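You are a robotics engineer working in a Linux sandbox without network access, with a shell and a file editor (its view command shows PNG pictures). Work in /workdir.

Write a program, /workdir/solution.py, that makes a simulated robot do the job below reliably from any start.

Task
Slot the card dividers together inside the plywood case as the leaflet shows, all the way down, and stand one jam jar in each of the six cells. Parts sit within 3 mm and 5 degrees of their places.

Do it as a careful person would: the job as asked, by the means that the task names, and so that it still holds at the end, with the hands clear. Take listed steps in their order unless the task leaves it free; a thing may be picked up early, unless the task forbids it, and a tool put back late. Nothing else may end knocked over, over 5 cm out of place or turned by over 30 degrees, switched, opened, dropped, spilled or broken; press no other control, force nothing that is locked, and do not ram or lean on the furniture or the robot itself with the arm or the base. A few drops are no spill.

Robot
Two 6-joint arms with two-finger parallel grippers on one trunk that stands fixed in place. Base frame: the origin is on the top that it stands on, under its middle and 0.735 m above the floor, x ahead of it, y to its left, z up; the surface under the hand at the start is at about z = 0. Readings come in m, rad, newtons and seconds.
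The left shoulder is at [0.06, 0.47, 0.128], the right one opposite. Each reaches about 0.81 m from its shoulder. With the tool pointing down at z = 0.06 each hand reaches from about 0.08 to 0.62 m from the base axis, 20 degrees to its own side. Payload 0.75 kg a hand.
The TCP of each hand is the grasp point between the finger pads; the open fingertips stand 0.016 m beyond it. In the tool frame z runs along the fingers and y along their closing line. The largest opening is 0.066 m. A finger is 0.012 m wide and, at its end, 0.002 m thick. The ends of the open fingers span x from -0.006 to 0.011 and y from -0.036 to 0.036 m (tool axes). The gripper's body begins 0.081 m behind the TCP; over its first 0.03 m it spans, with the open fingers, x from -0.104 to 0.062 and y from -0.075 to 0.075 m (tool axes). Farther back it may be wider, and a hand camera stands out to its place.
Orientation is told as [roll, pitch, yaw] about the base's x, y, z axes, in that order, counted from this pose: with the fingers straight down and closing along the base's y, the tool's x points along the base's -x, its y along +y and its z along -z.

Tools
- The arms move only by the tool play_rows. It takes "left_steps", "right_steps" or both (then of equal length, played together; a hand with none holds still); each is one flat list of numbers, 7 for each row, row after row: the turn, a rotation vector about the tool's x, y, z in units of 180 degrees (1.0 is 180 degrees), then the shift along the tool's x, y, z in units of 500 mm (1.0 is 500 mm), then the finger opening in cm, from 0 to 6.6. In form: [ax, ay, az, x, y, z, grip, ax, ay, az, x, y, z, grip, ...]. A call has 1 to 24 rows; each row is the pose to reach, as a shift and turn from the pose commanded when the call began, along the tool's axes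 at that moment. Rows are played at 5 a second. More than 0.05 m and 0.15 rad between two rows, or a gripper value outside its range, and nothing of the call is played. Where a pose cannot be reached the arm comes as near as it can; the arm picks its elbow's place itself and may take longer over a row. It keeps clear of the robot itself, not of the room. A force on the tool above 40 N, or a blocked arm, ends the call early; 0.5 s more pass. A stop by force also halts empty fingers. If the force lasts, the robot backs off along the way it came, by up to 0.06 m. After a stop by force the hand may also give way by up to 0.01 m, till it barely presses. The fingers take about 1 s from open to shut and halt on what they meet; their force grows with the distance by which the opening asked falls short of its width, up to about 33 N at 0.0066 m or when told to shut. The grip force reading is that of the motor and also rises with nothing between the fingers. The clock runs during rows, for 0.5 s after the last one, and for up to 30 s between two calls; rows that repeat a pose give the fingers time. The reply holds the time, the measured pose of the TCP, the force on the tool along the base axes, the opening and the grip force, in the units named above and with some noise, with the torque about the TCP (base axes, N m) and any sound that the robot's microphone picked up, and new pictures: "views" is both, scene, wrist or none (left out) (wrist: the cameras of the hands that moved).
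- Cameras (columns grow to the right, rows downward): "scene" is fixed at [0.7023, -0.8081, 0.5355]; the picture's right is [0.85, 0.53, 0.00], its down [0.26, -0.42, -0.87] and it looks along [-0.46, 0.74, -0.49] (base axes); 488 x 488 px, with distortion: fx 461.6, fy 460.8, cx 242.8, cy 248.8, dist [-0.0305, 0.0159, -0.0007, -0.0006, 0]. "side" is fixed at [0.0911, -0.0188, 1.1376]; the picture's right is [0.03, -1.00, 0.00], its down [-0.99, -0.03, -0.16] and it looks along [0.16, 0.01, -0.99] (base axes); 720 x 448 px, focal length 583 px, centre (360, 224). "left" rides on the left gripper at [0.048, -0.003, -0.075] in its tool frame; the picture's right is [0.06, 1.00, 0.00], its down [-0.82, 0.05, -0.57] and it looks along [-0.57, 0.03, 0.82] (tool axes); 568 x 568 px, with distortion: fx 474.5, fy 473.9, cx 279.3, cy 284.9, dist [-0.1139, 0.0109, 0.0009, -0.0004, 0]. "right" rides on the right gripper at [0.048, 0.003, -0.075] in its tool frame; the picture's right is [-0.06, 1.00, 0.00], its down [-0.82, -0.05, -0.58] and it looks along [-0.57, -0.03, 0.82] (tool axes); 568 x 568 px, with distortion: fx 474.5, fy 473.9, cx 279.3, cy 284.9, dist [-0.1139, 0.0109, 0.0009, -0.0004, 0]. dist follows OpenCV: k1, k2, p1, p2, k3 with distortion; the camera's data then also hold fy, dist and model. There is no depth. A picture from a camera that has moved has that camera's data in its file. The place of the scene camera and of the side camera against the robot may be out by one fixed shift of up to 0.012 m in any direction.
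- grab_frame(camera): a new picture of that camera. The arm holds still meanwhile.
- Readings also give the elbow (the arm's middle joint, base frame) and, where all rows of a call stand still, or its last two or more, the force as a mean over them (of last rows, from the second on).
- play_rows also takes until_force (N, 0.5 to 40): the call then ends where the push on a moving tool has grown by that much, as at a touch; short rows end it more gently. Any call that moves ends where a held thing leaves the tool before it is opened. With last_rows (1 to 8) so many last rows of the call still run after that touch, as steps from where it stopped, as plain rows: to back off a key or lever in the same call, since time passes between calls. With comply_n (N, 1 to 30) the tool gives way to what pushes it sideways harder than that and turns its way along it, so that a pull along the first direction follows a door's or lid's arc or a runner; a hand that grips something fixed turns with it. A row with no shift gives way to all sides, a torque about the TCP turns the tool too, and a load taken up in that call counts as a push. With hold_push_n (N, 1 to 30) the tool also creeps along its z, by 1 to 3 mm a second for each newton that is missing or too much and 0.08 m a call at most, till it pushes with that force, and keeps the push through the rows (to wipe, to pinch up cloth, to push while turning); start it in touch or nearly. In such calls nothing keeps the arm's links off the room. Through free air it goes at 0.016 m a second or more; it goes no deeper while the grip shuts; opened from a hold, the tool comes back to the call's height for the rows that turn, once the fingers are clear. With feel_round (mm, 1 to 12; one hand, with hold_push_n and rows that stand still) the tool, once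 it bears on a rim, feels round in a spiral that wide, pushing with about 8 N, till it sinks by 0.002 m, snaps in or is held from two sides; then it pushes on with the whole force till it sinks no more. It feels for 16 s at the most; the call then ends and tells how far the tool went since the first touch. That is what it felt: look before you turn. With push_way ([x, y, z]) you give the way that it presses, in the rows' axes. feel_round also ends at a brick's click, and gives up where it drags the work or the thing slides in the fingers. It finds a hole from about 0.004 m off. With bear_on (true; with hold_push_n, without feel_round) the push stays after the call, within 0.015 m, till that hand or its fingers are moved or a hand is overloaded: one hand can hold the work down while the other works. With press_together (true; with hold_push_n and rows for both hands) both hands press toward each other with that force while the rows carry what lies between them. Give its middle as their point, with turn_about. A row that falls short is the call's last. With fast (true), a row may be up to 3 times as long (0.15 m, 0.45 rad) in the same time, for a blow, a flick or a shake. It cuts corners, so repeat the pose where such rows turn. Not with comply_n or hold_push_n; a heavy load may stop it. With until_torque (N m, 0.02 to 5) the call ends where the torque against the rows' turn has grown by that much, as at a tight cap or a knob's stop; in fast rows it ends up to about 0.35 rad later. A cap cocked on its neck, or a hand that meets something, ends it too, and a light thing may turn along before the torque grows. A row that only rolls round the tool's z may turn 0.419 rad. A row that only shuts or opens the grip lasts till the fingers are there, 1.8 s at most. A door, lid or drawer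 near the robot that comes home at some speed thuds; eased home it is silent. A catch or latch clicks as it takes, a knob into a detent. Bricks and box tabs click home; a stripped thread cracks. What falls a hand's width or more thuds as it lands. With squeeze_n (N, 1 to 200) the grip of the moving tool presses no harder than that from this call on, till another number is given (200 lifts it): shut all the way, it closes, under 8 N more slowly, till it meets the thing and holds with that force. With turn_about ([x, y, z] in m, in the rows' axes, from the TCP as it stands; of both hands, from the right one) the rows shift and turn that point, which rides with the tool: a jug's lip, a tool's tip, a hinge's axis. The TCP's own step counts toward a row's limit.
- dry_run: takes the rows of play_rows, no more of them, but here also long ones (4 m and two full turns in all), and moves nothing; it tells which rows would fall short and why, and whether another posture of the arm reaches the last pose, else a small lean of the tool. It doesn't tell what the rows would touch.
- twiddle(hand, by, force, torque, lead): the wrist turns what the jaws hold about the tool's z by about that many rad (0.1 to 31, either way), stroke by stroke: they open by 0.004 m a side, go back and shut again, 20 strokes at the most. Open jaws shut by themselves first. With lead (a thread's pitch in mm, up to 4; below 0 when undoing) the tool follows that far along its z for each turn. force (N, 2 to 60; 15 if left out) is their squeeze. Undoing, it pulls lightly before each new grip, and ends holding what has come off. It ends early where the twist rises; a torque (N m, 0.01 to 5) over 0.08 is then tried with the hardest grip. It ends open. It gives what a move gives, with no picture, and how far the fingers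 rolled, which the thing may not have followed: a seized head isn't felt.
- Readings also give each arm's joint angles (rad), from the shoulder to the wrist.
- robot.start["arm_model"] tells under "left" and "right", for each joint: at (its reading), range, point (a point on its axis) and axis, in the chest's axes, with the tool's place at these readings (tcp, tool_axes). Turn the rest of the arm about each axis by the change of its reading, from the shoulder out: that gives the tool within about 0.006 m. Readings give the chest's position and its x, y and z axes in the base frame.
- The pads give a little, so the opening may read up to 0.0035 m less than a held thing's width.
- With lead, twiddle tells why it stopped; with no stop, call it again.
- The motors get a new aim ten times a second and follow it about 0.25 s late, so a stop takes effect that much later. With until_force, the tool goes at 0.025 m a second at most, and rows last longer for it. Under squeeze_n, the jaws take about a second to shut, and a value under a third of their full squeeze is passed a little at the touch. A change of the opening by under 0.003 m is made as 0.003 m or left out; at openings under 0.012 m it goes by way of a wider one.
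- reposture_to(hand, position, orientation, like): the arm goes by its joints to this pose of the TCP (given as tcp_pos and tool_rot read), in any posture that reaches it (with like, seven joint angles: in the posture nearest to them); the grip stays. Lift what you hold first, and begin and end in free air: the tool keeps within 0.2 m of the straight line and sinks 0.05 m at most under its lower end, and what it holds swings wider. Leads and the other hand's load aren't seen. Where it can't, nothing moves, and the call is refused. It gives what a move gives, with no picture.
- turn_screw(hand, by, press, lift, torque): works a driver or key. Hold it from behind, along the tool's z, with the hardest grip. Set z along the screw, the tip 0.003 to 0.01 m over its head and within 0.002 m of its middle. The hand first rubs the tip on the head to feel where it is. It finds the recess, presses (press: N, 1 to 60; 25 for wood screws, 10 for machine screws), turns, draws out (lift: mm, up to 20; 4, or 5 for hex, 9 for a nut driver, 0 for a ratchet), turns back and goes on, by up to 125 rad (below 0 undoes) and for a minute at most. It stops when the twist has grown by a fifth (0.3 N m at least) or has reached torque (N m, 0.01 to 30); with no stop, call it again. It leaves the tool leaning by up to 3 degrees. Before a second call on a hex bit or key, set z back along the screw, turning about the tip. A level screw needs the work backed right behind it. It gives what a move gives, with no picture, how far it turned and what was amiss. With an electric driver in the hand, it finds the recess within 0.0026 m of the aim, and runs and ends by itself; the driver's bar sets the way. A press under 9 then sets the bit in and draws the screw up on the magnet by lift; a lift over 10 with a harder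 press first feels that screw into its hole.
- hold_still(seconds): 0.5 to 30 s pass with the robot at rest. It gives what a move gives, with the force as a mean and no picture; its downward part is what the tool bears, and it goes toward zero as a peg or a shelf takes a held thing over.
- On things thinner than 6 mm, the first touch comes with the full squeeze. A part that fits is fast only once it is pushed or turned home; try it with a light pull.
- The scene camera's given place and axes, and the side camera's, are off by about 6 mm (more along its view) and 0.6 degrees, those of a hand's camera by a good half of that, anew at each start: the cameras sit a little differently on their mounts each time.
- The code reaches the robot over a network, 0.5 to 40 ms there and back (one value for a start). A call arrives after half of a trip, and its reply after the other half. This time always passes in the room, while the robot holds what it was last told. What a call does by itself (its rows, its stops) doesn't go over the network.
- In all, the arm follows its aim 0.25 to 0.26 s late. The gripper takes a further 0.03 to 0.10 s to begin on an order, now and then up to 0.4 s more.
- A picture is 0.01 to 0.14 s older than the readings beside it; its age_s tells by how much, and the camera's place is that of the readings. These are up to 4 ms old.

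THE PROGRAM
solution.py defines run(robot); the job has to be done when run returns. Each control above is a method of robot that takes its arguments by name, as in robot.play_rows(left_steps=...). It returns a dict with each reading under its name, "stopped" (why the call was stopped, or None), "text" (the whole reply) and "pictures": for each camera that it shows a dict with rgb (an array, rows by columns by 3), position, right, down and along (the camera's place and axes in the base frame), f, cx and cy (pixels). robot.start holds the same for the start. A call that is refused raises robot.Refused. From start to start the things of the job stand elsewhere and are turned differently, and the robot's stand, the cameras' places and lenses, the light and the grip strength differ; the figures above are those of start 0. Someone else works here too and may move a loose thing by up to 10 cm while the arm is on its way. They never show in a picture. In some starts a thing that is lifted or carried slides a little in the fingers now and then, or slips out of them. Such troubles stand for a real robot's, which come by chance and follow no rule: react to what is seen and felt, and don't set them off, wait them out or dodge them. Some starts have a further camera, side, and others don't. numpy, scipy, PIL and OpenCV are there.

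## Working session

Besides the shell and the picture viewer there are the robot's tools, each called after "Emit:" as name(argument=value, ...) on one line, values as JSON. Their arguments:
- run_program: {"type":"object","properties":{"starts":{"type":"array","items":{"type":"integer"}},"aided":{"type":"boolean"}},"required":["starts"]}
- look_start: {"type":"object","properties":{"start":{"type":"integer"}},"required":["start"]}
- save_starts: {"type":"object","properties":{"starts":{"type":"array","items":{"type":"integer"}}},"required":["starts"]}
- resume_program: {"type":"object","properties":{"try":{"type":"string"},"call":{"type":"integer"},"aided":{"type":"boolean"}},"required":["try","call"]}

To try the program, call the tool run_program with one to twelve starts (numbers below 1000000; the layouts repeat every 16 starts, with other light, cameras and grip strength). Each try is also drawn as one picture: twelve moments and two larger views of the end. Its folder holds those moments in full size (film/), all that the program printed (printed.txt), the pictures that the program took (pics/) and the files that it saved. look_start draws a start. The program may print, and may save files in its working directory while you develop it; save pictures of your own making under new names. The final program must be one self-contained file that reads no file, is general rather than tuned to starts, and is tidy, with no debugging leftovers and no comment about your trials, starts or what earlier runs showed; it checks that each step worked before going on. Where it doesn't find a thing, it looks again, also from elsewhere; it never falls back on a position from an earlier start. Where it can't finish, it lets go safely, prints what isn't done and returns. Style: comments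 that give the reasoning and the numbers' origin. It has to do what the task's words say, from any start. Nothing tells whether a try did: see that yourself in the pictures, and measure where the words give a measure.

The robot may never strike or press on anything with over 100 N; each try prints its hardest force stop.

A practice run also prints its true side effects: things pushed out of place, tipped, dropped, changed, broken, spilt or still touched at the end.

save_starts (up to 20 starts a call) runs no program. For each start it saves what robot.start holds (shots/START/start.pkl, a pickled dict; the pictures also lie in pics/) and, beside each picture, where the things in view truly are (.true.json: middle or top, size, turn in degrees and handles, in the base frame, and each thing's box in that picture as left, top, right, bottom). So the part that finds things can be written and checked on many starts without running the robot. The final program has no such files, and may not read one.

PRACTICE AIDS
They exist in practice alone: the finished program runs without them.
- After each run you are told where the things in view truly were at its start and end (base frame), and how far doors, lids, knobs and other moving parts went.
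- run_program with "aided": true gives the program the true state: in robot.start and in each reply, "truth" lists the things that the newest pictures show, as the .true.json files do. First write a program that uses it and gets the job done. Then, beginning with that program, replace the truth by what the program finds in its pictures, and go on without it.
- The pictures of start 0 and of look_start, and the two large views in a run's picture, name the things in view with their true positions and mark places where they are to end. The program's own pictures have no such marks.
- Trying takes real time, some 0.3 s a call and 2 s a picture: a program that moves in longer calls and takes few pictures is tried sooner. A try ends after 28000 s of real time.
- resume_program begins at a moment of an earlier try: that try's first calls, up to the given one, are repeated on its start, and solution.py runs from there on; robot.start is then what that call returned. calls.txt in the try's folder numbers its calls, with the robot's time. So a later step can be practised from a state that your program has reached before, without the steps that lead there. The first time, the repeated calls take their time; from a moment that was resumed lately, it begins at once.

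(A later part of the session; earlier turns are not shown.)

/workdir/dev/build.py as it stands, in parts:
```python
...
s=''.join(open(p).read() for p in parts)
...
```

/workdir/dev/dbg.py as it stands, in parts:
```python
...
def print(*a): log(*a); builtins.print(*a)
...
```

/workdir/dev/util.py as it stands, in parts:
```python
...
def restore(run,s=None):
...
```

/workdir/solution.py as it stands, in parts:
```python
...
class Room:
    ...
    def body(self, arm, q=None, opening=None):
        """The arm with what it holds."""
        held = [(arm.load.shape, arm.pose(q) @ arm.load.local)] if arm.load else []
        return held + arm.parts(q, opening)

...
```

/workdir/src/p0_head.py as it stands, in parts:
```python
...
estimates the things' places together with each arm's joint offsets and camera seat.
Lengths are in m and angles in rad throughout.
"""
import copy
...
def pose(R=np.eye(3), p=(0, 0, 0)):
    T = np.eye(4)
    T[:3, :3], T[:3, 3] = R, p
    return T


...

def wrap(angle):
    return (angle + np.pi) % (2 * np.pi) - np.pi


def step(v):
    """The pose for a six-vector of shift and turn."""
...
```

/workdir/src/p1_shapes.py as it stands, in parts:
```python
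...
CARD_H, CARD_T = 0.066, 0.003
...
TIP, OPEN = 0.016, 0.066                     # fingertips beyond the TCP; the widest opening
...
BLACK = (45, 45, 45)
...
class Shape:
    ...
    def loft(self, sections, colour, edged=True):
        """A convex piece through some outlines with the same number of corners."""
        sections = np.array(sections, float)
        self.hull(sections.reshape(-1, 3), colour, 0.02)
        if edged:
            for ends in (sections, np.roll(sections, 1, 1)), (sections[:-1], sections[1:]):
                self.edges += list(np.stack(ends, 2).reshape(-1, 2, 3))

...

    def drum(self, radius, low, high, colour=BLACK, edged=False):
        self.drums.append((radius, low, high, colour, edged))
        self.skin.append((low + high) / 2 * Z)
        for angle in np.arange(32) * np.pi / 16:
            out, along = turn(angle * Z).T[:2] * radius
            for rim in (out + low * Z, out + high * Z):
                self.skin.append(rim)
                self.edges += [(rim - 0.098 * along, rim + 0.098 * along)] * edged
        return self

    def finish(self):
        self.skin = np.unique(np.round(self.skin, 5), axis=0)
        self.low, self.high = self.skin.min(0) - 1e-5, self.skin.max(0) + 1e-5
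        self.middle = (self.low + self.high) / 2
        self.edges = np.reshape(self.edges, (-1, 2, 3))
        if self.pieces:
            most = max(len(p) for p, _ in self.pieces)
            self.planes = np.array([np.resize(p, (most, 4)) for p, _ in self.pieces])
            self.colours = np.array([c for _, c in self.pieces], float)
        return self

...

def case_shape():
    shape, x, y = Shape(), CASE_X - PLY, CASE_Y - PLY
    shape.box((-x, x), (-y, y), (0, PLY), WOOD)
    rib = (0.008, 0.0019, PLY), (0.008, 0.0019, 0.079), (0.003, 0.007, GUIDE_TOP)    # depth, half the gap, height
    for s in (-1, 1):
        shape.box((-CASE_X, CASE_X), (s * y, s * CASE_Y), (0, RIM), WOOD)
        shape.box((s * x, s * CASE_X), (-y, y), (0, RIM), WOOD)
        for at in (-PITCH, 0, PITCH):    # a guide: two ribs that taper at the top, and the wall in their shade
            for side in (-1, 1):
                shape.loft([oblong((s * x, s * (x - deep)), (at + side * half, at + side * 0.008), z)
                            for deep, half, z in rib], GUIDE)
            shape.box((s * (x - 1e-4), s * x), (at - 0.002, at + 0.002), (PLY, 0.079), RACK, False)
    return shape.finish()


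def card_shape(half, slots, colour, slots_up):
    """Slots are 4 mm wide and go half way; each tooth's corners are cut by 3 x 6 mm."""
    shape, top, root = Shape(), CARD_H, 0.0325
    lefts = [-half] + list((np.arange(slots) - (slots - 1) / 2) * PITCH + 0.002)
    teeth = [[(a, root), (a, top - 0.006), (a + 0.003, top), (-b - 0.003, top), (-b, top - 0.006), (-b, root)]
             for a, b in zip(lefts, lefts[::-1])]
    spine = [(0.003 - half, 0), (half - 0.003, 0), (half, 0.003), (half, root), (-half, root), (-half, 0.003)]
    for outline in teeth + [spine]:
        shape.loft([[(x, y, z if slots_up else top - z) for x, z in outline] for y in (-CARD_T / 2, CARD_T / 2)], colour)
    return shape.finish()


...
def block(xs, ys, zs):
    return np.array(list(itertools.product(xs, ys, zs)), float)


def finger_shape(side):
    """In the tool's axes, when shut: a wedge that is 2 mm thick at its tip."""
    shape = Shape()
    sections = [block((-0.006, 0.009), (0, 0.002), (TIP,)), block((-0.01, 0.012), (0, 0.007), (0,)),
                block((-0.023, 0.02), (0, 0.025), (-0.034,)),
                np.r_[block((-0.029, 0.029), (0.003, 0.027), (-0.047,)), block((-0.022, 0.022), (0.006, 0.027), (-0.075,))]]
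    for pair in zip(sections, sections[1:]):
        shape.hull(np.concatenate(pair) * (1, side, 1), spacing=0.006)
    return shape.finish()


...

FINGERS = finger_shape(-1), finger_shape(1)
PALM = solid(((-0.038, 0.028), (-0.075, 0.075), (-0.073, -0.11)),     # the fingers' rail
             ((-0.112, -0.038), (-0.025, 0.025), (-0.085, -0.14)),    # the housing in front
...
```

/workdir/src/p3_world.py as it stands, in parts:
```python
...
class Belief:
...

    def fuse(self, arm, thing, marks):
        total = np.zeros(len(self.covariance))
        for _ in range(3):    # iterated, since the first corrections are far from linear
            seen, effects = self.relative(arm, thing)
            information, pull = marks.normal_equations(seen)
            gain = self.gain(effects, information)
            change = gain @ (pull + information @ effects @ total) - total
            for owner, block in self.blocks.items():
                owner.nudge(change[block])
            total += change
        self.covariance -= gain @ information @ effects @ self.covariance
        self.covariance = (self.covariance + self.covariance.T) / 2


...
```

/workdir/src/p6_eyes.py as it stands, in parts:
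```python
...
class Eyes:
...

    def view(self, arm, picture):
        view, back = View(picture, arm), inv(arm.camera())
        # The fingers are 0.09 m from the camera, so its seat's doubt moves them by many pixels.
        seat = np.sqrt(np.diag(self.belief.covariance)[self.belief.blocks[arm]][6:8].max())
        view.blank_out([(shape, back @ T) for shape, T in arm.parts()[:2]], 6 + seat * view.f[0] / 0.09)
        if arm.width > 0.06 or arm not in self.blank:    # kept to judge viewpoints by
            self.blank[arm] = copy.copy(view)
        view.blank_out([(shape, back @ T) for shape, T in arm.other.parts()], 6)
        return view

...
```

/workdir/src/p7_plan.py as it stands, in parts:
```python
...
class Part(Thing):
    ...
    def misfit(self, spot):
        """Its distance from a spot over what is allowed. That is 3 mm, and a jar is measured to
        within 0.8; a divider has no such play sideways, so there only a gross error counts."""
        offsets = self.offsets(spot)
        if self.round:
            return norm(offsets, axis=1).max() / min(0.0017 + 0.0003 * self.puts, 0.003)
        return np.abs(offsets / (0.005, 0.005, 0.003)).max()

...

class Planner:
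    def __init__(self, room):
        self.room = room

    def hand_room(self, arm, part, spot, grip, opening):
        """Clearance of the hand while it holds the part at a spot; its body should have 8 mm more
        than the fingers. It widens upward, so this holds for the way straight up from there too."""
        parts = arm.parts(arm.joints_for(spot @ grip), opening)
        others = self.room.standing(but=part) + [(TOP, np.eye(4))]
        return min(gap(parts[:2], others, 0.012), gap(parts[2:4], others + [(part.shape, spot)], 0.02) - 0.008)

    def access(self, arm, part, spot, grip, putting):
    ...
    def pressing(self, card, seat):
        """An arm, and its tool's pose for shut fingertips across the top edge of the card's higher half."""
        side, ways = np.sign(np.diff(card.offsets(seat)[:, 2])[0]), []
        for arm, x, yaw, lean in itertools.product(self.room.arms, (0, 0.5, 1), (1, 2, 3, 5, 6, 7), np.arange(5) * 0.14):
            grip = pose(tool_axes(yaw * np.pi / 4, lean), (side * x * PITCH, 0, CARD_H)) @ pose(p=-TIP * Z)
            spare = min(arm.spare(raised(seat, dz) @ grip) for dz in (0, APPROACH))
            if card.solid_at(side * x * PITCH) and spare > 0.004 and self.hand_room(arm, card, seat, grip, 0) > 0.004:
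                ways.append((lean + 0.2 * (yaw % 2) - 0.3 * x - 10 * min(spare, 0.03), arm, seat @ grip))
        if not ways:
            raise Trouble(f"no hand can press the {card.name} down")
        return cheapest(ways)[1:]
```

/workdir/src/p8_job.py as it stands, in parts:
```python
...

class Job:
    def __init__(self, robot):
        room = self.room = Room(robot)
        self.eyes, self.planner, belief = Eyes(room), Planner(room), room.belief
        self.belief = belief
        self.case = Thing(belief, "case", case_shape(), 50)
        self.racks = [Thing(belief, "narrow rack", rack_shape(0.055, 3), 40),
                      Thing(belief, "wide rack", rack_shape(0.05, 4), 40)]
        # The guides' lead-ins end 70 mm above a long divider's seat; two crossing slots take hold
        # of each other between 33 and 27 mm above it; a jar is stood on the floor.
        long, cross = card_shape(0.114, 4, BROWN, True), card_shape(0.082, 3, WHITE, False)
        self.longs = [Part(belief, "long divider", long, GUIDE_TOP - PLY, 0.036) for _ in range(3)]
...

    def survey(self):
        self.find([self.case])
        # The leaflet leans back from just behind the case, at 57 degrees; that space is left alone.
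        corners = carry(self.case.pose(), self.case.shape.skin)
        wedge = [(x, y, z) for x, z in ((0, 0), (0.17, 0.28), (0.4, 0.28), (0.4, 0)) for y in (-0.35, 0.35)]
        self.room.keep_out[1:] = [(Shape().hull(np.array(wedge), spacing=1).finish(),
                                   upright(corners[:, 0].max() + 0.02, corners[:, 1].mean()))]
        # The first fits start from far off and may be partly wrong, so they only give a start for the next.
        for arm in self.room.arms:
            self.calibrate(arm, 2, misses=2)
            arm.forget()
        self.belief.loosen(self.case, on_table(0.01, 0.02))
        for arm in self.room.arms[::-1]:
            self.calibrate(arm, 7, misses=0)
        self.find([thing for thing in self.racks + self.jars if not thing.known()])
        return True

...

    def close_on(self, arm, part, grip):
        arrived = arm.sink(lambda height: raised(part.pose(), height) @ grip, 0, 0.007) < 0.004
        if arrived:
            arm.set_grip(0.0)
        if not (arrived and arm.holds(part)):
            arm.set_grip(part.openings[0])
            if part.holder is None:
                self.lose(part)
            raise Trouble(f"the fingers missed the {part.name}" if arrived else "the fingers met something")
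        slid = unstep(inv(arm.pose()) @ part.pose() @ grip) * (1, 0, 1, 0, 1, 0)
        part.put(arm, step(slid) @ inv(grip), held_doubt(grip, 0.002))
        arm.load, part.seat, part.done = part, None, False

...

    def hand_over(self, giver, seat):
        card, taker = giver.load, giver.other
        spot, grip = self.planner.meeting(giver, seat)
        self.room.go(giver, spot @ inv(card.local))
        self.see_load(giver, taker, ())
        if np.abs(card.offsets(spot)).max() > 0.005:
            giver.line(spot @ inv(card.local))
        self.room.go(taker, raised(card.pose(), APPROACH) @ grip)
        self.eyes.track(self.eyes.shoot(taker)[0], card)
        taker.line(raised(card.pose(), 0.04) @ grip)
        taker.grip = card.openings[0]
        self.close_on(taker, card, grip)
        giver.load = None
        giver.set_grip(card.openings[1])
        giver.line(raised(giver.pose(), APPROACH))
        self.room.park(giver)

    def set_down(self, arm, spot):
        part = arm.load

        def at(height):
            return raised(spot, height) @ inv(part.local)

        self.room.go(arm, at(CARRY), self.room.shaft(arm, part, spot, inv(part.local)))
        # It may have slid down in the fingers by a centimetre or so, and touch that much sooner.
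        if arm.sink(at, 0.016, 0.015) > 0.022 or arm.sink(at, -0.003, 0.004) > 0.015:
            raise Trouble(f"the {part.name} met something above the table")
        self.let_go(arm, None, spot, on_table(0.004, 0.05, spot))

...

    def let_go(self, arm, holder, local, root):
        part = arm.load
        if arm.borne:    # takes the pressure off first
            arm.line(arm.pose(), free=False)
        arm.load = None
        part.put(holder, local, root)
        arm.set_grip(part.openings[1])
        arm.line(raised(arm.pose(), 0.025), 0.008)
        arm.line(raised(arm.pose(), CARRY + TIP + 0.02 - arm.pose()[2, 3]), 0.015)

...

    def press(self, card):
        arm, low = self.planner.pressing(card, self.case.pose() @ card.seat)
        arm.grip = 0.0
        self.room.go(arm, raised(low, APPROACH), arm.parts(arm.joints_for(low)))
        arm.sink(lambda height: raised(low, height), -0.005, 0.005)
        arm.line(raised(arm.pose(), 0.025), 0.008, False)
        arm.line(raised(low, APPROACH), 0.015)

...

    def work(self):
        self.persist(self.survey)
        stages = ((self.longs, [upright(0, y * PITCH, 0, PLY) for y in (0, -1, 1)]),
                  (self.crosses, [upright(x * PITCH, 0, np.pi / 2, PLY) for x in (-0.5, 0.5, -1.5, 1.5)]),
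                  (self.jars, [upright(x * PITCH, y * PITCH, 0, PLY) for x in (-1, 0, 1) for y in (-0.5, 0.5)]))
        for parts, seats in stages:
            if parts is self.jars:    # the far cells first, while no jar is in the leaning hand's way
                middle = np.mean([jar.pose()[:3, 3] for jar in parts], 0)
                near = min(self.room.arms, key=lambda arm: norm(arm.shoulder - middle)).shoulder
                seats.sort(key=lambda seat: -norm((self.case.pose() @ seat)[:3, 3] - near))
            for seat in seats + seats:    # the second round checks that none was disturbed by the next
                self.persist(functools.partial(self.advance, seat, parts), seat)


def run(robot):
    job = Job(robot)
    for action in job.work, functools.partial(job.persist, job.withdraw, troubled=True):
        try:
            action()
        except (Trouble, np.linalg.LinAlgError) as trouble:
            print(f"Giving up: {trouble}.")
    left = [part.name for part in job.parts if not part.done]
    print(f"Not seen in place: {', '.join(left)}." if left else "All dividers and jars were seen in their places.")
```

```bash
cd /workdir; cp -r src /tmp/src_bak_014; python3 - <<'E'
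def sub(p,old,new):
    p='src/'+p; s=open(p).read(); assert s.count(old)==1,(p,old,s.count(old)); open(p,'w').write(s.replace(old,new))
sub('p0_head.py','''def wrap(angle):
    return (angle + np.pi) % (2 * np.pi) - np.pi


''','')
sub('p0_head.py','''Lengths are in m and angles in rad throughout.
''','''
Each part is taken, looked at in the hand, lowered in short strides, let go and then measured
against its seat; what sits badly is pressed down or put in again. A part that no one hand can
both take and put in is passed on: a divider from hand to hand, a jar by way of the table.
Lengths are in m and angles in rad throughout.
''')
sub('p1_shapes.py','''        shape.loft([[(x, y, z if slots_up else top - z) for x, z in outline] for y in (-CARD_T / 2, CARD_T / 2)], colour)
''','''        faces = [[(x, y, z if slots_up else top - z) for x, z in outline] for y in (-CARD_T / 2, CARD_T / 2)]
        shape.loft(faces, colour)
''')
sub('p1_shapes.py','''    sections = [block((-0.006, 0.009), (0, 0.002), (TIP,)), block((-0.01, 0.012), (0, 0.007), (0,)),
                block((-0.023, 0.02), (0, 0.025), (-0.034,)),
                np.r_[block((-0.029, 0.029), (0.003, 0.027), (-0.047,)), block((-0.022, 0.022), (0.006, 0.027), (-0.075,))]]
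''','''    root = np.r_[block((-0.029, 0.029), (0.003, 0.027), (-0.047,)), block((-0.022, 0.022), (0.006, 0.027), (-0.075,))]
    sections = [block((-0.006, 0.009), (0, 0.002), (TIP,)), block((-0.01, 0.012), (0, 0.007), (0,)),
                block((-0.023, 0.02), (0, 0.025), (-0.034,)), root]
''')
sub('p1_shapes.py','''def case_shape():
''','''def case_shape():
    """Floor, four walls, and three guides on each end wall."""
''')
sub('p1_shapes.py','''    def drum(self, radius, low, high, colour=BLACK, edged=False):
''','''    def drum(self, radius, low, high, colour=BLACK, edged=False):
        """An upright cylinder. Its rims are drawn as 32 tangents, each 2 tan(pi / 32) radii long."""
''')
sub('p1_shapes.py','''    def finish(self):
''','''    def finish(self):
        """Packs the pieces into arrays, so that many rays or points are handled at once."""
''')
sub('p1_shapes.py','''FINGERS = finger_shape(-1), finger_shape(1)
''','''# The robot's own bulk, from the gripper's stated outline and from pictures, rounded outward.
FINGERS = finger_shape(-1), finger_shape(1)
''')
sub('p3_world.py','''    def fuse(self, arm, thing, marks):
''','''    def fuse(self, arm, thing, marks):
        """Corrects all estimates by a thing's matched edges in one picture."""
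''')
sub('p6_eyes.py','''    def view(self, arm, picture):
''','''    def view(self, arm, picture):
        """The picture, with the hand's own fingers and the other arm masked out."""
''')
sub('p7_plan.py','''class Planner:
''','''class Planner:
    """Picks hands, grips and spots. Costs are in rad of lean, roughly: scant reach or room adds to them."""

''')
sub('p7_plan.py','''        """Its distance from a spot over what is allowed. That is 3 mm, and a jar is measured to
        within 0.8; a divider has no such play sideways, so there only a gross error counts."""
''','''        """Its distance from a spot over what is allowed. That is 3 mm, less 1 for the error in measuring
        a jar, a reserve that shrinks each time it is put in again. A divider has no such play
        sideways, so there only a gross error counts."""
''')
sub('p7_plan.py','''        for arm, x, yaw, lean in itertools.product(self.room.arms, (0, 0.5, 1), (1, 2, 3, 5, 6, 7), np.arange(5) * 0.14):
''','''        crosswise, leans = (1, 2, 3, 5, 6, 7), np.arange(5) * 0.14    # the former in eighths of a turn
        for arm, x, yaw, lean in itertools.product(self.room.arms, (0, 0.5, 1), crosswise, leans):
''')
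sub('p8_job.py','''class Job:
''','''class Job:
    """The steps of the job. One that fails raises Trouble, and is taken up again from what is then seen."""

''')
sub('p8_job.py','''    def survey(self):
''','''    def survey(self):
        """Finds the case, calibrates both arms on it, and finds the racks and the jars."""
''')
sub('p8_job.py','''    def close_on(self, arm, part, grip):
''','''    def close_on(self, arm, part, grip):
        """Sinks to the grip and shuts the fingers; the opening tells whether they have the part."""
''')
sub('p8_job.py','''    def hand_over(self, giver, seat):
''','''    def hand_over(self, giver, seat):
        """A divider can't stand by itself, so the other hand takes it in the air."""
''')
sub('p8_job.py','''    def set_down(self, arm, spot):
''','''    def set_down(self, arm, spot):
        """Leaves the held part on the table."""
''')
sub('p8_job.py','''    def let_go(self, arm, holder, local, root):
''','''    def let_go(self, arm, holder, local, root):
        """Opens just wide enough, so as not to push the neighbours, and rises straight up."""
''')
sub('p8_job.py','''    def press(self, card):
''','''    def press(self, card):
        """Shut fingertips aim 5 mm below where the top edge belongs, which makes 10 to 20 N."""
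''')
sub('p8_job.py','''    def work(self):
''','''    def work(self):
        """The leaflet's three steps. The inner dividers go first, while the fingers have most room."""
''')
sub('p8_job.py','''def run(robot):
''','''def run(robot):
    """Does the job, and in any case ends with empty hands that are clear of it."""
''')
E
python3 dev/build.py; awk 'length>120{print FILENAME": "FNR": "$0}' solution.py; grep -n "wrap" solution.py; python3 - <<'E'
import ast,glob
def norm(src):
    t=ast.parse(src)
    for n in ast.walk(t):
        if isinstance(n,(ast.FunctionDef,ast.ClassDef,ast.Module)) and ast.get_docstring(n): n.body=n.body[1:] or [ast.Pass()]
    return ast.unparse(t).split('\n')
import difflib
a=norm(''.join(open(p).read() for p in sorted(glob.glob('/tmp/src_bak_014/p*.py')))); b=norm(open('/workdir/solution.py').read())
print('\n'.join(l[:170] for l in difflib.unified_diff(a,b,lineterm='',n=0) if not l.startswith('@@')))
E
cd dev; python3 -c "
from util import *
job=restore('014_start69'); print(job.planner.pressing(job.crosses[0],job.case.pose()@job.crosses[0].seat)[0].side)"; cat score.py; tail -14 ../solution.py; grep -n "open(\|truth\|import " ../solution.py
```

```text
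--- 
+++ 
-
-def wrap(angle):
-    return (angle + np.pi) % (2 * np.pi) - np.pi
-        shape.loft([[(x, y, z if slots_up else top - z) for x, z in outline] for y in (-CARD_T / 2, CARD_T / 2)], colour)
+        faces = [[(x, y, z if slots_up else top - z) for x, z in outline] for y in (-CARD_T / 2, CARD_T / 2)]
+        shape.loft(faces, colour)
-    sections = [block((-0.006, 0.009), (0, 0.002), (TIP,)), block((-0.01, 0.012), (0, 0.007), (0,)), block((-0.023, 0.02), (0, 0.025), (-0.034,)), np.r_[block((-0.029, 0
+    root = np.r_[block((-0.029, 0.029), (0.003, 0.027), (-0.047,)), block((-0.022, 0.022), (0.006, 0.027), (-0.075,))]
+    sections = [block((-0.006, 0.009), (0, 0.002), (TIP,)), block((-0.01, 0.012), (0, 0.007), (0,)), block((-0.023, 0.02), (0, 0.025), (-0.034,)), root]
-        for arm, x, yaw, lean in itertools.product(self.room.arms, (0, 0.5, 1), (1, 2, 3, 5, 6, 7), np.arange(5) * 0.14):
+        crosswise, leans = ((1, 2, 3, 5, 6, 7), np.arange(5) * 0.14)
+        for arm, x, yaw, lean in itertools.product(self.room.arms, (0, 0.5, 1), crosswise, leans):
import sys,re,numpy as np
def frame(things):
    """things: (name, centre, yaw). Finer case pose from the rounded places of case and dividers."""
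    c=[t for t in things if 'case' in t[0]][0]; p=np.array(c[1][:2])*1000; a0=a=np.radians(c[2])
    for _ in range(3):
        R=np.array([[np.cos(a),-np.sin(a)],[np.sin(a),np.cos(a)]]); A=[[1/.3,0,0],[0,1/.3,0],[0,0,1/np.radians(.3)]]
        b=[*((np.array(c[1][:2])*1000-p)@R/.3),(a0-a)/np.radians(.3)]
        for n,x,y in things:
            if 'divider' not in n or 'stand' in n or x[2]>.046: continue
            l=(np.array(x[:2])*1000-p)@R
            if abs(l[0])>110 or abs(l[1])>80: continue
            s=np.array([0,62*np.round(l[1]/62)]) if 'long' in n else np.array([62*(np.round(l[0]/62-.5)+.5),0]); w=(1/.7,1/.45) if 'long' in n else (1/.7,1/.5)
            A+=[[w[0],0,-s[1]*w[0]],[0,w[1],s[0]*w[1]]]; b+=list((l-s)*w)
        d=np.linalg.lstsq(np.array(A),np.array(b),rcond=None)[0]; p=p+R@d[:2]; a+=d[2]
    return p,a,np.array([[np.cos(a),-np.sin(a)],[np.sin(a),np.cos(a)]])
def offsets(things):
    p,a,R=frame(things); out=[]
    for n,x,y in things:
        if 'stand' in n or 'case' in n or 'leaflet' in n: continue
        l=(np.array(x[:2])*1000-p)@R
        if 'long' in n: s,z,t=np.array([0,62*np.clip(np.round(l[1]/62),-1,1)]),42,0
        elif 'cross' in n: s,z,t=np.array([62*(np.clip(np.round(l[0]/62-.5),-2,1)+.5),0]),42,90
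        else: s,z,t=np.array([62*np.clip(np.round(l[0]/62),-1,1),31*np.sign(l[1])]),53,None
        out.append((n,s,np.r_[l-s,x[2]*1000-z],0 if t is None else (y-np.degrees(a)-t+90)%180-90))
    return out
def summary(things):
    o=offsets(things); J=[x for x in o if 'jar' in x[0]]; D=[x for x in o if 'jar' not in x[0]]
    return 'dividers %d/%d seats worst %.1f mm %.1f deg; jars %d/%d cells: %s'%(len(D),len({(x[0],*x[1]) for x in D}),max(np.linalg.norm(x[2]) for x in D),max(abs(x[3]) for x in D),len(J),len({tuple(x[1]) for x in J}),' '.join('%.1f'%np.linalg.norm(x[2]) for x in J))
if __name__=='__main__':
    for line in sys.stdin:
        # compact form: start: c x y yaw | l x y z yaw ... (mm)
        if ':' not in line: continue
        name,rest=line.split(':'); things=[]
        for item in rest.split(';'):
            k,*v=item.split(); v=list(map(float,v)); n={'b':'case','l':'long divider','c':'cross divider','j':'jar'}[k]
            things.append((n,np.array(v[:3])/1000,v[3] if len(v)>3 else 0))
        print(name,summary(things))
            for seat in seats + seats:    # the second round checks that none was disturbed by the next
                self.persist(functools.partial(self.advance, seat, parts), seat)


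def run(robot):
    """Does the job, and in any case ends with empty hands that are clear of it."""
    job = Job(robot)
    for action in job.work, functools.partial(job.persist, job.withdraw, troubled=True):
        try:
            action()
        except (Trouble, np.linalg.LinAlgError) as trouble:
            print(f"Giving up: {trouble}.")
    left = [part.name for part in job.parts if not part.done]
    print(f"Not seen in place: {', '.join(left)}." if left else "All dividers and jars were seen in their places.")
15:import copy
16:import functools
17:import itertools
19:import cv2
20:import numpy as np
21:from numpy.linalg import norm
22:from scipy.linalg import block_diag
23:from scipy.spatial import ConvexHull
24:from scipy.spatial.transform import RotationTraceback (most recent call last):
  File "<string>", line 3, in <module>
    job=restore('014_start69'); print(job.planner.pressing(job.crosses[0],job.case.pose()@job.crosses[0].seat)[0].side)
                                      ~~~~~~~~~~~~~~~~~~~~^^^^^^^^^^^^^^^^^^^^^^^^^^^^^^^^^^^^^^^^^^^^^^^^^^^^
  File "/workdir/dev/lib.py", line 1345, in pressing
    raise Trouble(f"no hand can press the {card.name} down")
lib.Trouble: no hand can press the cross divider down
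```

Emit:
run_program(starts=[100,101,102,103,104,105,106,107,108,109])

```text
start 100: the program ran to its end; ended at 1642 s after 1007 calls; force stops 0; side effects: none; picture: runs/015_start100/film.png
truly, at the start (base frame, m): plywood jar case middle [0.312, -0.07, 0.05], turned -94.0 degrees; long divider middle [0.297, 0.177, 0.041], turned -7.0 degrees; long divider middle [0.292, 0.141, 0.041], turned -7.0 degrees; long divider middle [0.287, 0.105, 0.041], turned -7.0 degrees; cross divider middle [0.171, 0.361, 0.041], turned 20.0 degrees; cross divider middle [0.183, 0.327, 0.041], turned 20.0 degrees; cross divider middle [0.195, 0.293, 0.041], turned 20.0 degrees; cross divider middle [0.207, 0.259, 0.041], turned 20.0 degrees; plum jam jar middle [0.097, -0.204, 0.044], turned 67.0 degrees; plum jam jar middle [0.353, -0.46, 0.044], turned -129.0 degrees; plum jam jar middle [0.389, -0.26, 0.044], turned -178.0 degrees; plum jam jar middle [0.438, -0.346, 0.044], turned 43.0 degrees; plum jam jar middle [0.227, -0.364, 0.044], turned -47.0 degrees; plum jam jar middle [0.003, -0.177, 0.044], turned 39.0 degrees; narrow divider stand middle [0.292, 0.141, 0.012], turned -97.0 degrees; wide divider stand middle [0.189, 0.31, 0.012], turned -70.0 degrees
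truly, at the end (base frame, m): plywood jar case middle [0.312, -0.07, 0.05], turned -94.0 degrees; long divider middle [0.312, -0.07, 0.042], turned -94.0 degrees; long divider middle [0.373, -0.074, 0.042], turned -94.0 degrees; long divider middle [0.249, -0.066, 0.042], turned -94.0 degrees; cross divider middle [0.313, -0.04, 0.042], turned 176.0 degrees; cross divider middle [0.318, 0.023, 0.042], turned -4.0 degrees; cross divider middle [0.305, -0.163, 0.042], turned 176.0 degrees; cross divider middle [0.31, -0.101, 0.042], turned 176.0 degrees; plum jam jar middle [0.339, -0.135, 0.053], turned 34.0 degrees; plum jam jar middle [0.286, -0.006, 0.053], turned -82.0 degrees; plum jam jar middle [0.277, -0.13, 0.053], turned -82.0 degrees; plum jam jar middle [0.343, -0.073, 0.053], turned 80.0 degrees; plum jam jar middle [0.281, -0.069, 0.053], turned -31.0 degrees; plum jam jar middle [0.347, -0.009, 0.053], turned -4.0 degrees; wide divider stand middle [0.189, 0.31, 0.012], turned -71.0 degrees; narrow divider stand middle [0.292, 0.142, 0.012], turned -97.0 degrees
All dividers and jars were seen in their places.

start 101: the program ran to its end; ended at 1701 s after 1052 calls; force stops 0; side effects: none; picture: runs/015_start101/film.png
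truly, at the start (base frame, m): plywood jar case middle [0.385, -0.016, 0.05], turned 176.0 degrees; long divider middle [0.424, 0.235, 0.041], turned -3.0 degrees; long divider middle [0.422, 0.2, 0.041], turned -3.0 degrees; long divider middle [0.42, 0.164, 0.041], turned -3.0 degrees; cross divider middle [0.46, 0.414, 0.041], turned 1.0 degrees; cross divider middle [0.461, 0.378, 0.041], turned 1.0 degrees; cross divider middle [0.462, 0.342, 0.041], turned 1.0 degrees; cross divider middle [0.462, 0.306, 0.041], turned 1.0 degrees; plum jam jar middle [0.2, -0.078, 0.044], turned -13.0 degrees; plum jam jar middle [0.353, -0.355, 0.044], turned -12.0 degrees; plum jam jar middle [0.086, -0.16, 0.044], turned 156.0 degrees; plum jam jar middle [0.476, -0.187, 0.044], turned -52.0 degrees; plum jam jar middle [0.523, -0.291, 0.044], turned -170.0 degrees; plum jam jar middle [0.406, -0.448, 0.044], turned -106.0 degrees; narrow divider stand middle [0.422, 0.2, 0.012], turned -93.0 degrees; leaflet middle [0.664, 0.032, 0.133], turned -93.0 degrees
truly, at the end (base frame, m): plywood jar case middle [0.385, -0.016, 0.05], turned 176.0 degrees; long divider middle [0.385, -0.016, 0.042], turned -4.0 degrees; long divider middle [0.388, 0.046, 0.042], turned -4.0 degrees; long divider middle [0.381, -0.077, 0.042], turned 176.0 degrees; cross divider middle [0.415, -0.017, 0.042], turned -94.0 degrees; cross divider middle [0.354, -0.013, 0.042], turned -93.0 degrees; cross divider middle [0.292, -0.01, 0.042], turned -93.0 degrees; cross divider middle [0.478, -0.022, 0.042], turned 87.0 degrees; plum jam jar middle [0.45, 0.012, 0.053], turned 16.0 degrees; plum jam jar middle [0.444, -0.05, 0.053], turned 18.0 degrees; plum jam jar middle [0.321, -0.043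, 0.053], turned 112.0 degrees; plum jam jar middle [0.384, -0.047, 0.053], turned -36.0 degrees; plum jam jar middle [0.388, 0.015, 0.053], turned -130.0 degrees; plum jam jar middle [0.325, 0.02, 0.053], turned -50.0 degrees; wide divider stand middle [0.461, 0.361, 0.012], turned -89.0 degrees; narrow divider stand middle [0.421, 0.201, 0.012], turned -94.0 degrees
All dividers and jars were seen in their places.

start 102: the program ran to its end; ended at 1909 s after 1216 calls; force stops 0; side effects: none; picture: runs/015_start102/film.png
truly, at the start (base frame, m): plywood jar case middle [0.308, 0.028, 0.05], turned -85.0 degrees; long divider middle [0.312, 0.274, 0.041], turned -2.0 degrees; long divider middle [0.311, 0.238, 0.041], turned -2.0 degrees; long divider middle [0.31, 0.202, 0.041], turned -2.0 degrees; cross divider middle [0.315, 0.466, 0.041], turned 30.0 degrees; cross divider middle [0.333, 0.435, 0.041], turned 30.0 degrees; cross divider middle [0.35, 0.404, 0.041], turned 30.0 degrees; cross divider middle [0.368, 0.373, 0.041], turned 30.0 degrees; plum jam jar middle [0.15, -0.173, 0.044], turned 138.0 degrees; plum jam jar middle [0.49, -0.375, 0.044], turned -73.0 degrees; plum jam jar middle [0.146, -0.075, 0.044], turned -98.0 degrees; plum jam jar middle [0.25, -0.204, 0.044], turned 122.0 degrees; plum jam jar middle [0.545, -0.201, 0.044], turned 35.0 degrees; plum jam jar middle [0.379, -0.162, 0.044], turned -93.0 degrees; narrow divider stand middle [0.311, 0.238, 0.012], turned -92.0 degrees; leaflet middle [0.608, 0.098, 0.133], turned -78.0 degrees
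truly, at the end (base frame, m): plywood jar case middle [0.308, 0.027, 0.05], turned -85.0 degrees; long divider middle [0.308, 0.029, 0.042], turned -85.0 degrees; long divider middle [0.37, 0.034, 0.042], turned -85.0 degrees; long divider middle [0.246, 0.023, 0.042], turned -85.0 degrees; cross divider middle [0.31, -0.002, 0.042], turned 5.0 degrees; cross divider middle [0.305, 0.059, 0.042], turned 5.0 degrees; cross divider middle [0.3, 0.121, 0.042], turned 5.0 degrees; cross divider middle [0.315, -0.065, 0.042], turned 5.0 degrees; plum jam jar middle [0.282, -0.037, 0.053], turned 43.0 degrees; plum jam jar middle [0.338, 0.03, 0.053], turned -16.0 degrees; plum jam jar middle [0.332, 0.093, 0.053], turned -74.0 degrees; plum jam jar middle [0.344, -0.03, 0.053], turned 115.0 degrees; plum jam jar middle [0.27, 0.089, 0.053], turned 69.0 degrees; plum jam jar middle [0.277, 0.027, 0.053], turned -79.0 degrees; wide divider stand middle [0.342, 0.419, 0.012], turned -60.0 degrees; narrow divider stand middle [0.311, 0.239, 0.012], turned -92.0 degrees
Trying again: the right arm stopped: stopped in row 6 (right hand): the held thing left the tool; the commanded pose is now the measured one.
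Trying again: the jar stands elsewhere.
All dividers and jars were seen in their places.

start 103: the program ran to its end; ended at 1674 s after 1069 calls; force stops 0; side effects: none; picture: runs/015_start103/film.png
truly, at the start (base frame, m): plywood jar case middle [0.327, 0.109, 0.05], turned -95.0 degrees; long divider middle [0.292, 0.371, 0.041], turned 11.0 degrees; long divider middle [0.299, 0.336, 0.041], turned 11.0 degrees; long divider middle [0.306, 0.3, 0.041], turned 11.0 degrees; cross divider middle [0.338, 0.561, 0.041], turned 28.0 degrees; cross divider middle [0.355, 0.529, 0.041], turned 28.0 degrees; cross divider middle [0.372, 0.497, 0.041], turned 28.0 degrees; cross divider middle [0.39, 0.466, 0.041], turned 28.0 degrees; plum jam jar middle [0.04, 0.097, 0.044], turned -55.0 degrees; plum jam jar middle [0.082, -0.226, 0.044], turned 44.0 degrees; plum jam jar middle [0.257, -0.08, 0.044], turned -43.0 degrees; plum jam jar middle [0.353, -0.102, 0.044], turned 78.0 degrees; plum jam jar middle [0.316, -0.218, 0.044], turned -32.0 degrees; plum jam jar middle [0.314, -0.327, 0.044], turned 154.0 degrees; narrow divider stand middle [0.299, 0.336, 0.012], turned -79.0 degrees; leaflet middle [0.565, 0.013, 0.133], turned -88.0 degrees
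truly, at the end (base frame, m): plywood jar case middle [0.328, 0.107, 0.05], turned -95.0 degrees; long divider middle [0.329, 0.107, 0.042], turned -95.0 degrees; long divider middle [0.39, 0.101, 0.042], turned -95.0 degrees; long divider middle [0.267, 0.113, 0.042], turned -95.0 degrees; cross divider middle [0.326, 0.076, 0.042], turned -5.0 degrees; cross divider middle [0.332, 0.138, 0.042], turned -6.0 degrees; cross divider middle [0.32, 0.015, 0.042], turned -6.0 degrees; cross divider middle [0.338, 0.199, 0.042], turned -6.0 degrees; plum jam jar middle [0.365, 0.166, 0.053], turned -131.0 degrees; plum jam jar middle [0.292, 0.049, 0.053], turned 9.0 degrees; plum jam jar middle [0.303, 0.172, 0.053], turned -20.0 degrees; plum jam jar middle [0.359, 0.104, 0.053], turned 68.0 degrees; plum jam jar middle [0.354, 0.043, 0.053], turned -9.0 degrees; plum jam jar middle [0.297, 0.111, 0.053], turned -21.0 degrees; wide divider stand middle [0.363, 0.514, 0.012], turned -62.0 degrees; narrow divider stand middle [0.299, 0.337, 0.012], turned -79.0 degrees
Trying again: the long divider stuck 46 mm above its seat.
Trying again: the held long divider and the case weren't both made out.
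All dividers and jars were seen in their places.

start 104: the program ran to its end; ended at 1678 s after 1060 calls; force stops 0; side effects: none; picture: runs/015_start104/film.png
truly, at the start (base frame, m): plywood jar case middle [0.285, 0.114, 0.05], turned 169.0 degrees; long divider middle [0.266, 0.368, 0.041], turned -5.0 degrees; long divider middle [0.263, 0.333, 0.041], turned -5.0 degrees; long divider middle [0.26, 0.297, 0.041], turned -5.0 degrees; cross divider middle [0.386, 0.554, 0.041], turned -11.0 degrees; cross divider middle [0.379, 0.519, 0.041], turned -11.0 degrees; cross divider middle [0.372, 0.483, 0.041], turned -11.0 degrees; cross divider middle [0.365, 0.448, 0.041], turned -11.0 degrees; plum jam jar middle [0.329, -0.059, 0.044], turned -75.0 degrees; plum jam jar middle [0.395, -0.29, 0.044], turned -94.0 degrees; plum jam jar middle [0.145, -0.191, 0.044], turned -87.0 degrees; plum jam jar middle [0.431, -0.058, 0.044], turned 144.0 degrees; plum jam jar middle [0.156, -0.113, 0.044], turned 95.0 degrees; plum jam jar middle [0.264, -0.159, 0.044], turned -143.0 degrees; narrow divider stand middle [0.263, 0.333, 0.012], turned -95.0 degrees; wide divider stand middle [0.376, 0.501, 0.012], turned -101.0 degrees
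truly, at the end (base frame, m): plywood jar case middle [0.198, 0.125, 0.05], turned 169.0 degrees; long divider middle [0.199, 0.125, 0.042], turned -11.0 degrees; long divider middle [0.21, 0.186, 0.042], turned -11.0 degrees; long divider middle [0.187, 0.064, 0.042], turned -11.0 degrees; cross divider middle [0.107, 0.142, 0.042], turned -101.0 degrees; cross divider middle [0.29, 0.108, 0.042], turned -101.0 degrees; cross divider middle [0.168, 0.131, 0.042], turned -101.0 degrees; cross divider middle [0.229, 0.12, 0.042], turned -101.0 degrees; plum jam jar middle [0.143, 0.167, 0.053], turned -87.0 degrees; plum jam jar middle [0.132, 0.107, 0.053], turned -46.0 degrees; plum jam jar middle [0.253, 0.085, 0.053], turned -87.0 degrees; plum jam jar middle [0.193, 0.095, 0.053], turned -67.0 degrees; plum jam jar middle [0.266, 0.143, 0.053], turned 114.0 degrees; plum jam jar middle [0.205, 0.156, 0.053], turned -87.0 degrees; wide divider stand middle [0.375, 0.501, 0.012], turned -101.0 degrees; narrow divider stand middle [0.263, 0.333, 0.012], turned -95.0 degrees
Trying again: the long divider has moved in the fingers.
Trying again: the left arm stopped: stopped in row 9 (left hand): the held thing left the tool; the commanded pose is now the measured one.
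All dividers and jars were seen in their places.

start 105: the program ran to its end; ended at 2706 s after 1284 calls; force stops 0; side effects: none; picture: runs/015_start105/film.png
truly, at the start (base frame, m): plywood jar case middle [0.258, -0.036, 0.05], turned 10.0 degrees; long divider middle [0.319, 0.222, 0.041], turned -26.0 degrees; long divider middle [0.304, 0.19, 0.041], turned -26.0 degrees; long divider middle [0.288, 0.157, 0.041], turned -26.0 degrees; cross divider middle [0.374, 0.44, 0.041], turned 24.0 degrees; cross divider middle [0.388, 0.407, 0.041], turned 24.0 degrees; cross divider middle [0.402, 0.374, 0.041], turned 24.0 degrees; cross divider middle [0.417, 0.341, 0.041], turned 24.0 degrees; plum jam jar middle [0.251, -0.221, 0.044], turned -71.0 degrees; plum jam jar middle [0.428, -0.41, 0.044], turned 80.0 degrees; plum jam jar middle [0.367, -0.268, 0.044], turned 27.0 degrees; plum jam jar middle [0.177, -0.339, 0.044], turned -152.0 degrees; plum jam jar middle [0.472, -0.08, 0.044], turned 177.0 degrees; plum jam jar middle [0.316, -0.374, 0.044], turned 134.0 degrees; narrow divider stand middle [0.304, 0.19, 0.012], turned -116.0 degrees; wide divider stand middle [0.395, 0.391, 0.012], turned -66.0 degrees
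truly, at the end (base frame, m): plywood jar case middle [0.258, -0.036, 0.05], turned 10.0 degrees; long divider middle [0.319, 0.222, 0.041], turned -26.0 degrees; long divider middle [0.304, 0.19, 0.041], turned -26.0 degrees; long divider middle [0.288, 0.157, 0.041], turned -26.0 degrees; cross divider middle [0.374, 0.44, 0.041], turned 24.0 degrees; cross divider middle [0.388, 0.407, 0.041], turned 24.0 degrees; cross divider middle [0.402, 0.374, 0.041], turned 24.0 degrees; cross divider middle [0.417, 0.341, 0.041], turned 24.0 degrees; plum jam jar middle [0.251, -0.221, 0.044], turned -71.0 degrees; plum jam jar middle [0.428, -0.41, 0.044], turned 80.0 degrees; plum jam jar middle [0.367, -0.268, 0.044], turned 27.0 degrees; plum jam jar middle [0.177, -0.339, 0.044], turned -152.0 degrees; plum jam jar middle [0.472, -0.08, 0.044], turned 177.0 degrees; plum jam jar middle [0.316, -0.374, 0.044], turned 134.0 degrees; wide divider stand middle [0.395, 0.391, 0.012], turned -66.0 degrees; narrow divider stand middle [0.304, 0.19, 0.012], turned -116.0 degrees
Trying again: a narrow rack is nowhere to be seen.
Trying again: a narrow rack is nowhere to be seen.
Trying again: a narrow rack is nowhere to be seen.
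Trying again: a narrow rack is nowhere to be seen.
Trying again: a narrow rack is nowhere to be seen.
Giving up: a narrow rack is nowhere to be seen.
Not seen in place: long divider, long divider, long divider, cross divider, cross divider, cross divider, cross divider, jar, jar, jar, jar, jar, jar.

start 106: the program ran to its end; ended at 1692 s after 1035 calls; force stops 0; side effects: none; picture: runs/015_start106/film.png
truly, at the start (base frame, m): plywood jar case middle [0.291, -0.092, 0.05], turned -88.0 degrees; long divider middle [0.282, 0.175, 0.041], turned 26.0 degrees; long divider middle [0.298, 0.143, 0.041], turned 26.0 degrees; long divider middle [0.314, 0.11, 0.041], turned 26.0 degrees; cross divider middle [0.313, 0.39, 0.041], turned -9.0 degrees; cross divider middle [0.307, 0.355, 0.041], turned -9.0 degrees; cross divider middle [0.301, 0.319, 0.041], turned -9.0 degrees; cross divider middle [0.296, 0.284, 0.041], turned -9.0 degrees; plum jam jar middle [0.079, -0.25, 0.044], turned 80.0 degrees; plum jam jar middle [0.147, 0.013, 0.044], turned -92.0 degrees; plum jam jar middle [0.35, -0.452, 0.044], turned 36.0 degrees; plum jam jar middle [0.362, -0.295, 0.044], turned -96.0 degrees; plum jam jar middle [0.447, -0.196, 0.044], turned -176.0 degrees; plum jam jar middle [0.179, -0.318, 0.044], turned 148.0 degrees; narrow divider stand middle [0.298, 0.143, 0.012], turned -64.0 degrees; wide divider stand middle [0.304, 0.337, 0.012], turned -99.0 degrees
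truly, at the end (base frame, m): plywood jar case middle [0.291, -0.091, 0.05], turned -88.0 degrees; long divider middle [0.229, -0.093, 0.042], turned -88.0 degrees; long divider middle [0.352, -0.089, 0.042], turned -88.0 degrees; long divider middle [0.29, -0.09, 0.042], turned -88.0 degrees; cross divider middle [0.289, -0.06, 0.042], turned 2.0 degrees; cross divider middle [0.287, 0.003, 0.042], turned -178.0 degrees; cross divider middle [0.294, -0.184, 0.042], turned -178.0 degrees; cross divider middle [0.292, -0.122, 0.042], turned -178.0 degrees; plum jam jar middle [0.26, -0.091, 0.053], turned 52.0 degrees; plum jam jar middle [0.262, -0.153, 0.053], turned -78.0 degrees; plum jam jar middle [0.323, -0.09, 0.053], turned 96.0 degrees; plum jam jar middle [0.32, -0.026, 0.053], turned -66.0 degrees; plum jam jar middle [0.322, -0.153, 0.053], turned -154.0 degrees; plum jam jar middle [0.257, -0.029, 0.053], turned 143.0 degrees; wide divider stand middle [0.304, 0.336, 0.012], turned -99.0 degrees; narrow divider stand middle [0.297, 0.146, 0.012], turned -65.0 degrees
Trying again: the jar wasn't seen where it had been.
All dividers and jars were seen in their places.

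start 107: the program ran to its end; ended at 1541 s after 989 calls; force stops 0; side effects: none; picture: runs/015_start107/film.png
truly, at the start (base frame, m): plywood jar case middle [0.307, 0.048, 0.05], turned 173.0 degrees; long divider middle [0.321, 0.274, 0.041], turned -4.0 degrees; long divider middle [0.318, 0.238, 0.041], turned -4.0 degrees; long divider middle [0.315, 0.203, 0.041], turned -4.0 degrees; cross divider middle [0.397, 0.451, 0.041], turned 6.0 degrees; cross divider middle [0.401, 0.415, 0.041], turned 6.0 degrees; cross divider middle [0.405, 0.379, 0.041], turned 6.0 degrees; cross divider middle [0.409, 0.343, 0.041], turned 6.0 degrees; plum jam jar middle [0.187, -0.114, 0.044], turned -13.0 degrees; plum jam jar middle [0.369, -0.42, 0.044], turned -4.0 degrees; plum jam jar middle [0.256, -0.267, 0.044], turned -80.0 degrees; plum jam jar middle [0.414, -0.15, 0.044], turned 3.0 degrees; plum jam jar middle [0.4, -0.245, 0.044], turned 163.0 degrees; plum jam jar middle [0.242, -0.37, 0.044], turned 50.0 degrees; narrow divider stand middle [0.318, 0.238, 0.012], turned -94.0 degrees; wide divider stand middle [0.403, 0.397, 0.012], turned -84.0 degrees
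truly, at the end (base frame, m): plywood jar case middle [0.307, 0.048, 0.05], turned 173.0 degrees; long divider middle [0.308, 0.047, 0.042], turned -7.0 degrees; long divider middle [0.315, 0.11, 0.042], turned -7.0 degrees; long divider middle [0.3, -0.014, 0.042], turned -7.0 degrees; cross divider middle [0.338, 0.044, 0.042], turned -97.0 degrees; cross divider middle [0.277, 0.051, 0.042], turned -97.0 degrees; cross divider middle [0.4, 0.036, 0.042], turned -97.0 degrees; cross divider middle [0.215, 0.06, 0.042], turned -97.0 degrees; plum jam jar middle [0.251, 0.088, 0.053], turned -24.0 degrees; plum jam jar middle [0.312, 0.077, 0.053], turned 49.0 degrees; plum jam jar middle [0.241, 0.025, 0.053], turned -86.0 degrees; plum jam jar middle [0.373, 0.072, 0.053], turned 36.0 degrees; plum jam jar middle [0.304, 0.016, 0.053], turned 175.0 degrees; plum jam jar middle [0.365, 0.01, 0.053], turned 78.0 degrees; wide divider stand middle [0.403, 0.398, 0.012], turned -83.0 degrees; narrow divider stand middle [0.318, 0.242, 0.012], turned -94.0 degrees
Trying again: the jar stands elsewhere.
All dividers and jars were seen in their places.

start 108: the program ran to its end; ended at 1593 s after 1043 calls; force stops 0; side effects: none; picture: runs/015_start108/film.png
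truly, at the start (base frame, m): plywood jar case middle [0.366, 0.074, 0.05], turned -85.0 degrees; long divider middle [0.311, 0.353, 0.041], turned -2.0 degrees; long divider middle [0.31, 0.317, 0.041], turned -2.0 degrees; long divider middle [0.309, 0.281, 0.041], turned -2.0 degrees; cross divider middle [0.302, 0.546, 0.041], turned 17.0 degrees; cross divider middle [0.313, 0.511, 0.041], turned 17.0 degrees; cross divider middle [0.323, 0.477, 0.041], turned 17.0 degrees; cross divider middle [0.334, 0.442, 0.041], turned 17.0 degrees; plum jam jar middle [0.197, 0.042, 0.044], turned -43.0 degrees; plum jam jar middle [0.402, -0.307, 0.044], turned 18.0 degrees; plum jam jar middle [0.291, -0.252, 0.044], turned -22.0 degrees; plum jam jar middle [0.45, -0.109, 0.044], turned 18.0 degrees; plum jam jar middle [0.251, -0.139, 0.044], turned -15.0 degrees; plum jam jar middle [0.55, -0.244, 0.044], turned -159.0 degrees; narrow divider stand middle [0.31, 0.317, 0.012], turned -92.0 degrees; leaflet middle [0.618, 0.149, 0.133], turned -89.0 degrees
truly, at the end (base frame, m): plywood jar case middle [0.366, 0.074, 0.05], turned -85.0 degrees; long divider middle [0.366, 0.075, 0.042], turned -85.0 degrees; long divider middle [0.427, 0.08, 0.042], turned -85.0 degrees; long divider middle [0.304, 0.069, 0.042], turned -85.0 degrees; cross divider middle [0.369, 0.044, 0.042], turned 5.0 degrees; cross divider middle [0.363, 0.106, 0.042], turned 5.0 degrees; cross divider middle [0.373, -0.018, 0.042], turned 5.0 degrees; cross divider middle [0.358, 0.167, 0.042], turned 5.0 degrees; plum jam jar middle [0.392, 0.139, 0.053], turned -19.0 degrees; plum jam jar middle [0.341, 0.012, 0.053], turned 42.0 degrees; plum jam jar middle [0.401, 0.015, 0.053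], turned -8.0 degrees; plum jam jar middle [0.396, 0.077, 0.053], turned 32.0 degrees; plum jam jar middle [0.329, 0.135, 0.053], turned 8.0 degrees; plum jam jar middle [0.334, 0.071, 0.053], turned -115.0 degrees; wide divider stand middle [0.318, 0.494, 0.012], turned -73.0 degrees; narrow divider stand middle [0.31, 0.316, 0.012], turned -92.0 degrees
All dividers and jars were seen in their places.

start 109: the program ran to its end; ended at 1936 s after 1224 calls; force stops 0; side effects: none; picture: runs/015_start109/film.png
truly, at the start (base frame, m): plywood jar case middle [0.346, -0.013, 0.05], turned -90.0 degrees; long divider middle [0.322, 0.235, 0.041], turned 3.0 degrees; long divider middle [0.323, 0.199, 0.041], turned 3.0 degrees; long divider middle [0.325, 0.163, 0.041], turned 3.0 degrees; cross divider middle [0.277, 0.416, 0.041], turned -22.0 degrees; cross divider middle [0.263, 0.382, 0.041], turned -22.0 degrees; cross divider middle [0.25, 0.349, 0.041], turned -22.0 degrees; cross divider middle [0.237, 0.315, 0.041], turned -22.0 degrees; plum jam jar middle [0.159, -0.297, 0.044], turned 10.0 degrees; plum jam jar middle [0.269, -0.245, 0.044], turned -166.0 degrees; plum jam jar middle [0.405, -0.2, 0.044], turned -99.0 degrees; plum jam jar middle [0.378, -0.42, 0.044], turned 134.0 degrees; plum jam jar middle [0.499, -0.095, 0.044], turned -81.0 degrees; plum jam jar middle [0.523, -0.297, 0.044], turned -163.0 degrees; narrow divider stand middle [0.323, 0.199, 0.012], turned -87.0 degrees; wide divider stand middle [0.257, 0.366, 0.012], turned -112.0 degrees
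truly, at the end (base frame, m): plywood jar case middle [0.346, -0.013, 0.05], turned -90.0 degrees; long divider middle [0.346, -0.012, 0.042], turned -90.0 degrees; long divider middle [0.408, -0.013, 0.042], turned -90.0 degrees; long divider middle [0.284, -0.012, 0.042], turned -90.0 degrees; cross divider middle [0.346, 0.08, 0.042], turned 0.0 degrees; cross divider middle [0.346, 0.019, 0.042], turned -1.0 degrees; cross divider middle [0.345, -0.106, 0.042], turned 0.0 degrees; cross divider middle [0.346, -0.044, 0.042], turned 0.0 degrees; plum jam jar middle [0.316, 0.051, 0.053], turned 9.0 degrees; plum jam jar middle [0.316, -0.011, 0.053], turned -165.0 degrees; plum jam jar middle [0.377, -0.013, 0.053], turned -79.0 degrees; plum jam jar middle [0.315, -0.075, 0.053], turned 100.0 degrees; plum jam jar middle [0.377, -0.076, 0.053], turned -71.0 degrees; plum jam jar middle [0.377, 0.048, 0.053], turned -122.0 degrees; wide divider stand middle [0.257, 0.365, 0.012], turned -112.0 degrees; narrow divider stand middle [0.323, 0.199, 0.012], turned -87.0 degrees
Trying again: the long divider has moved in the fingers.
Trying again: the right arm stopped: stopped in row 11 (right hand): the held thing left the tool; the commanded pose is now the measured one.
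All dividers and jars were seen in their places.
```

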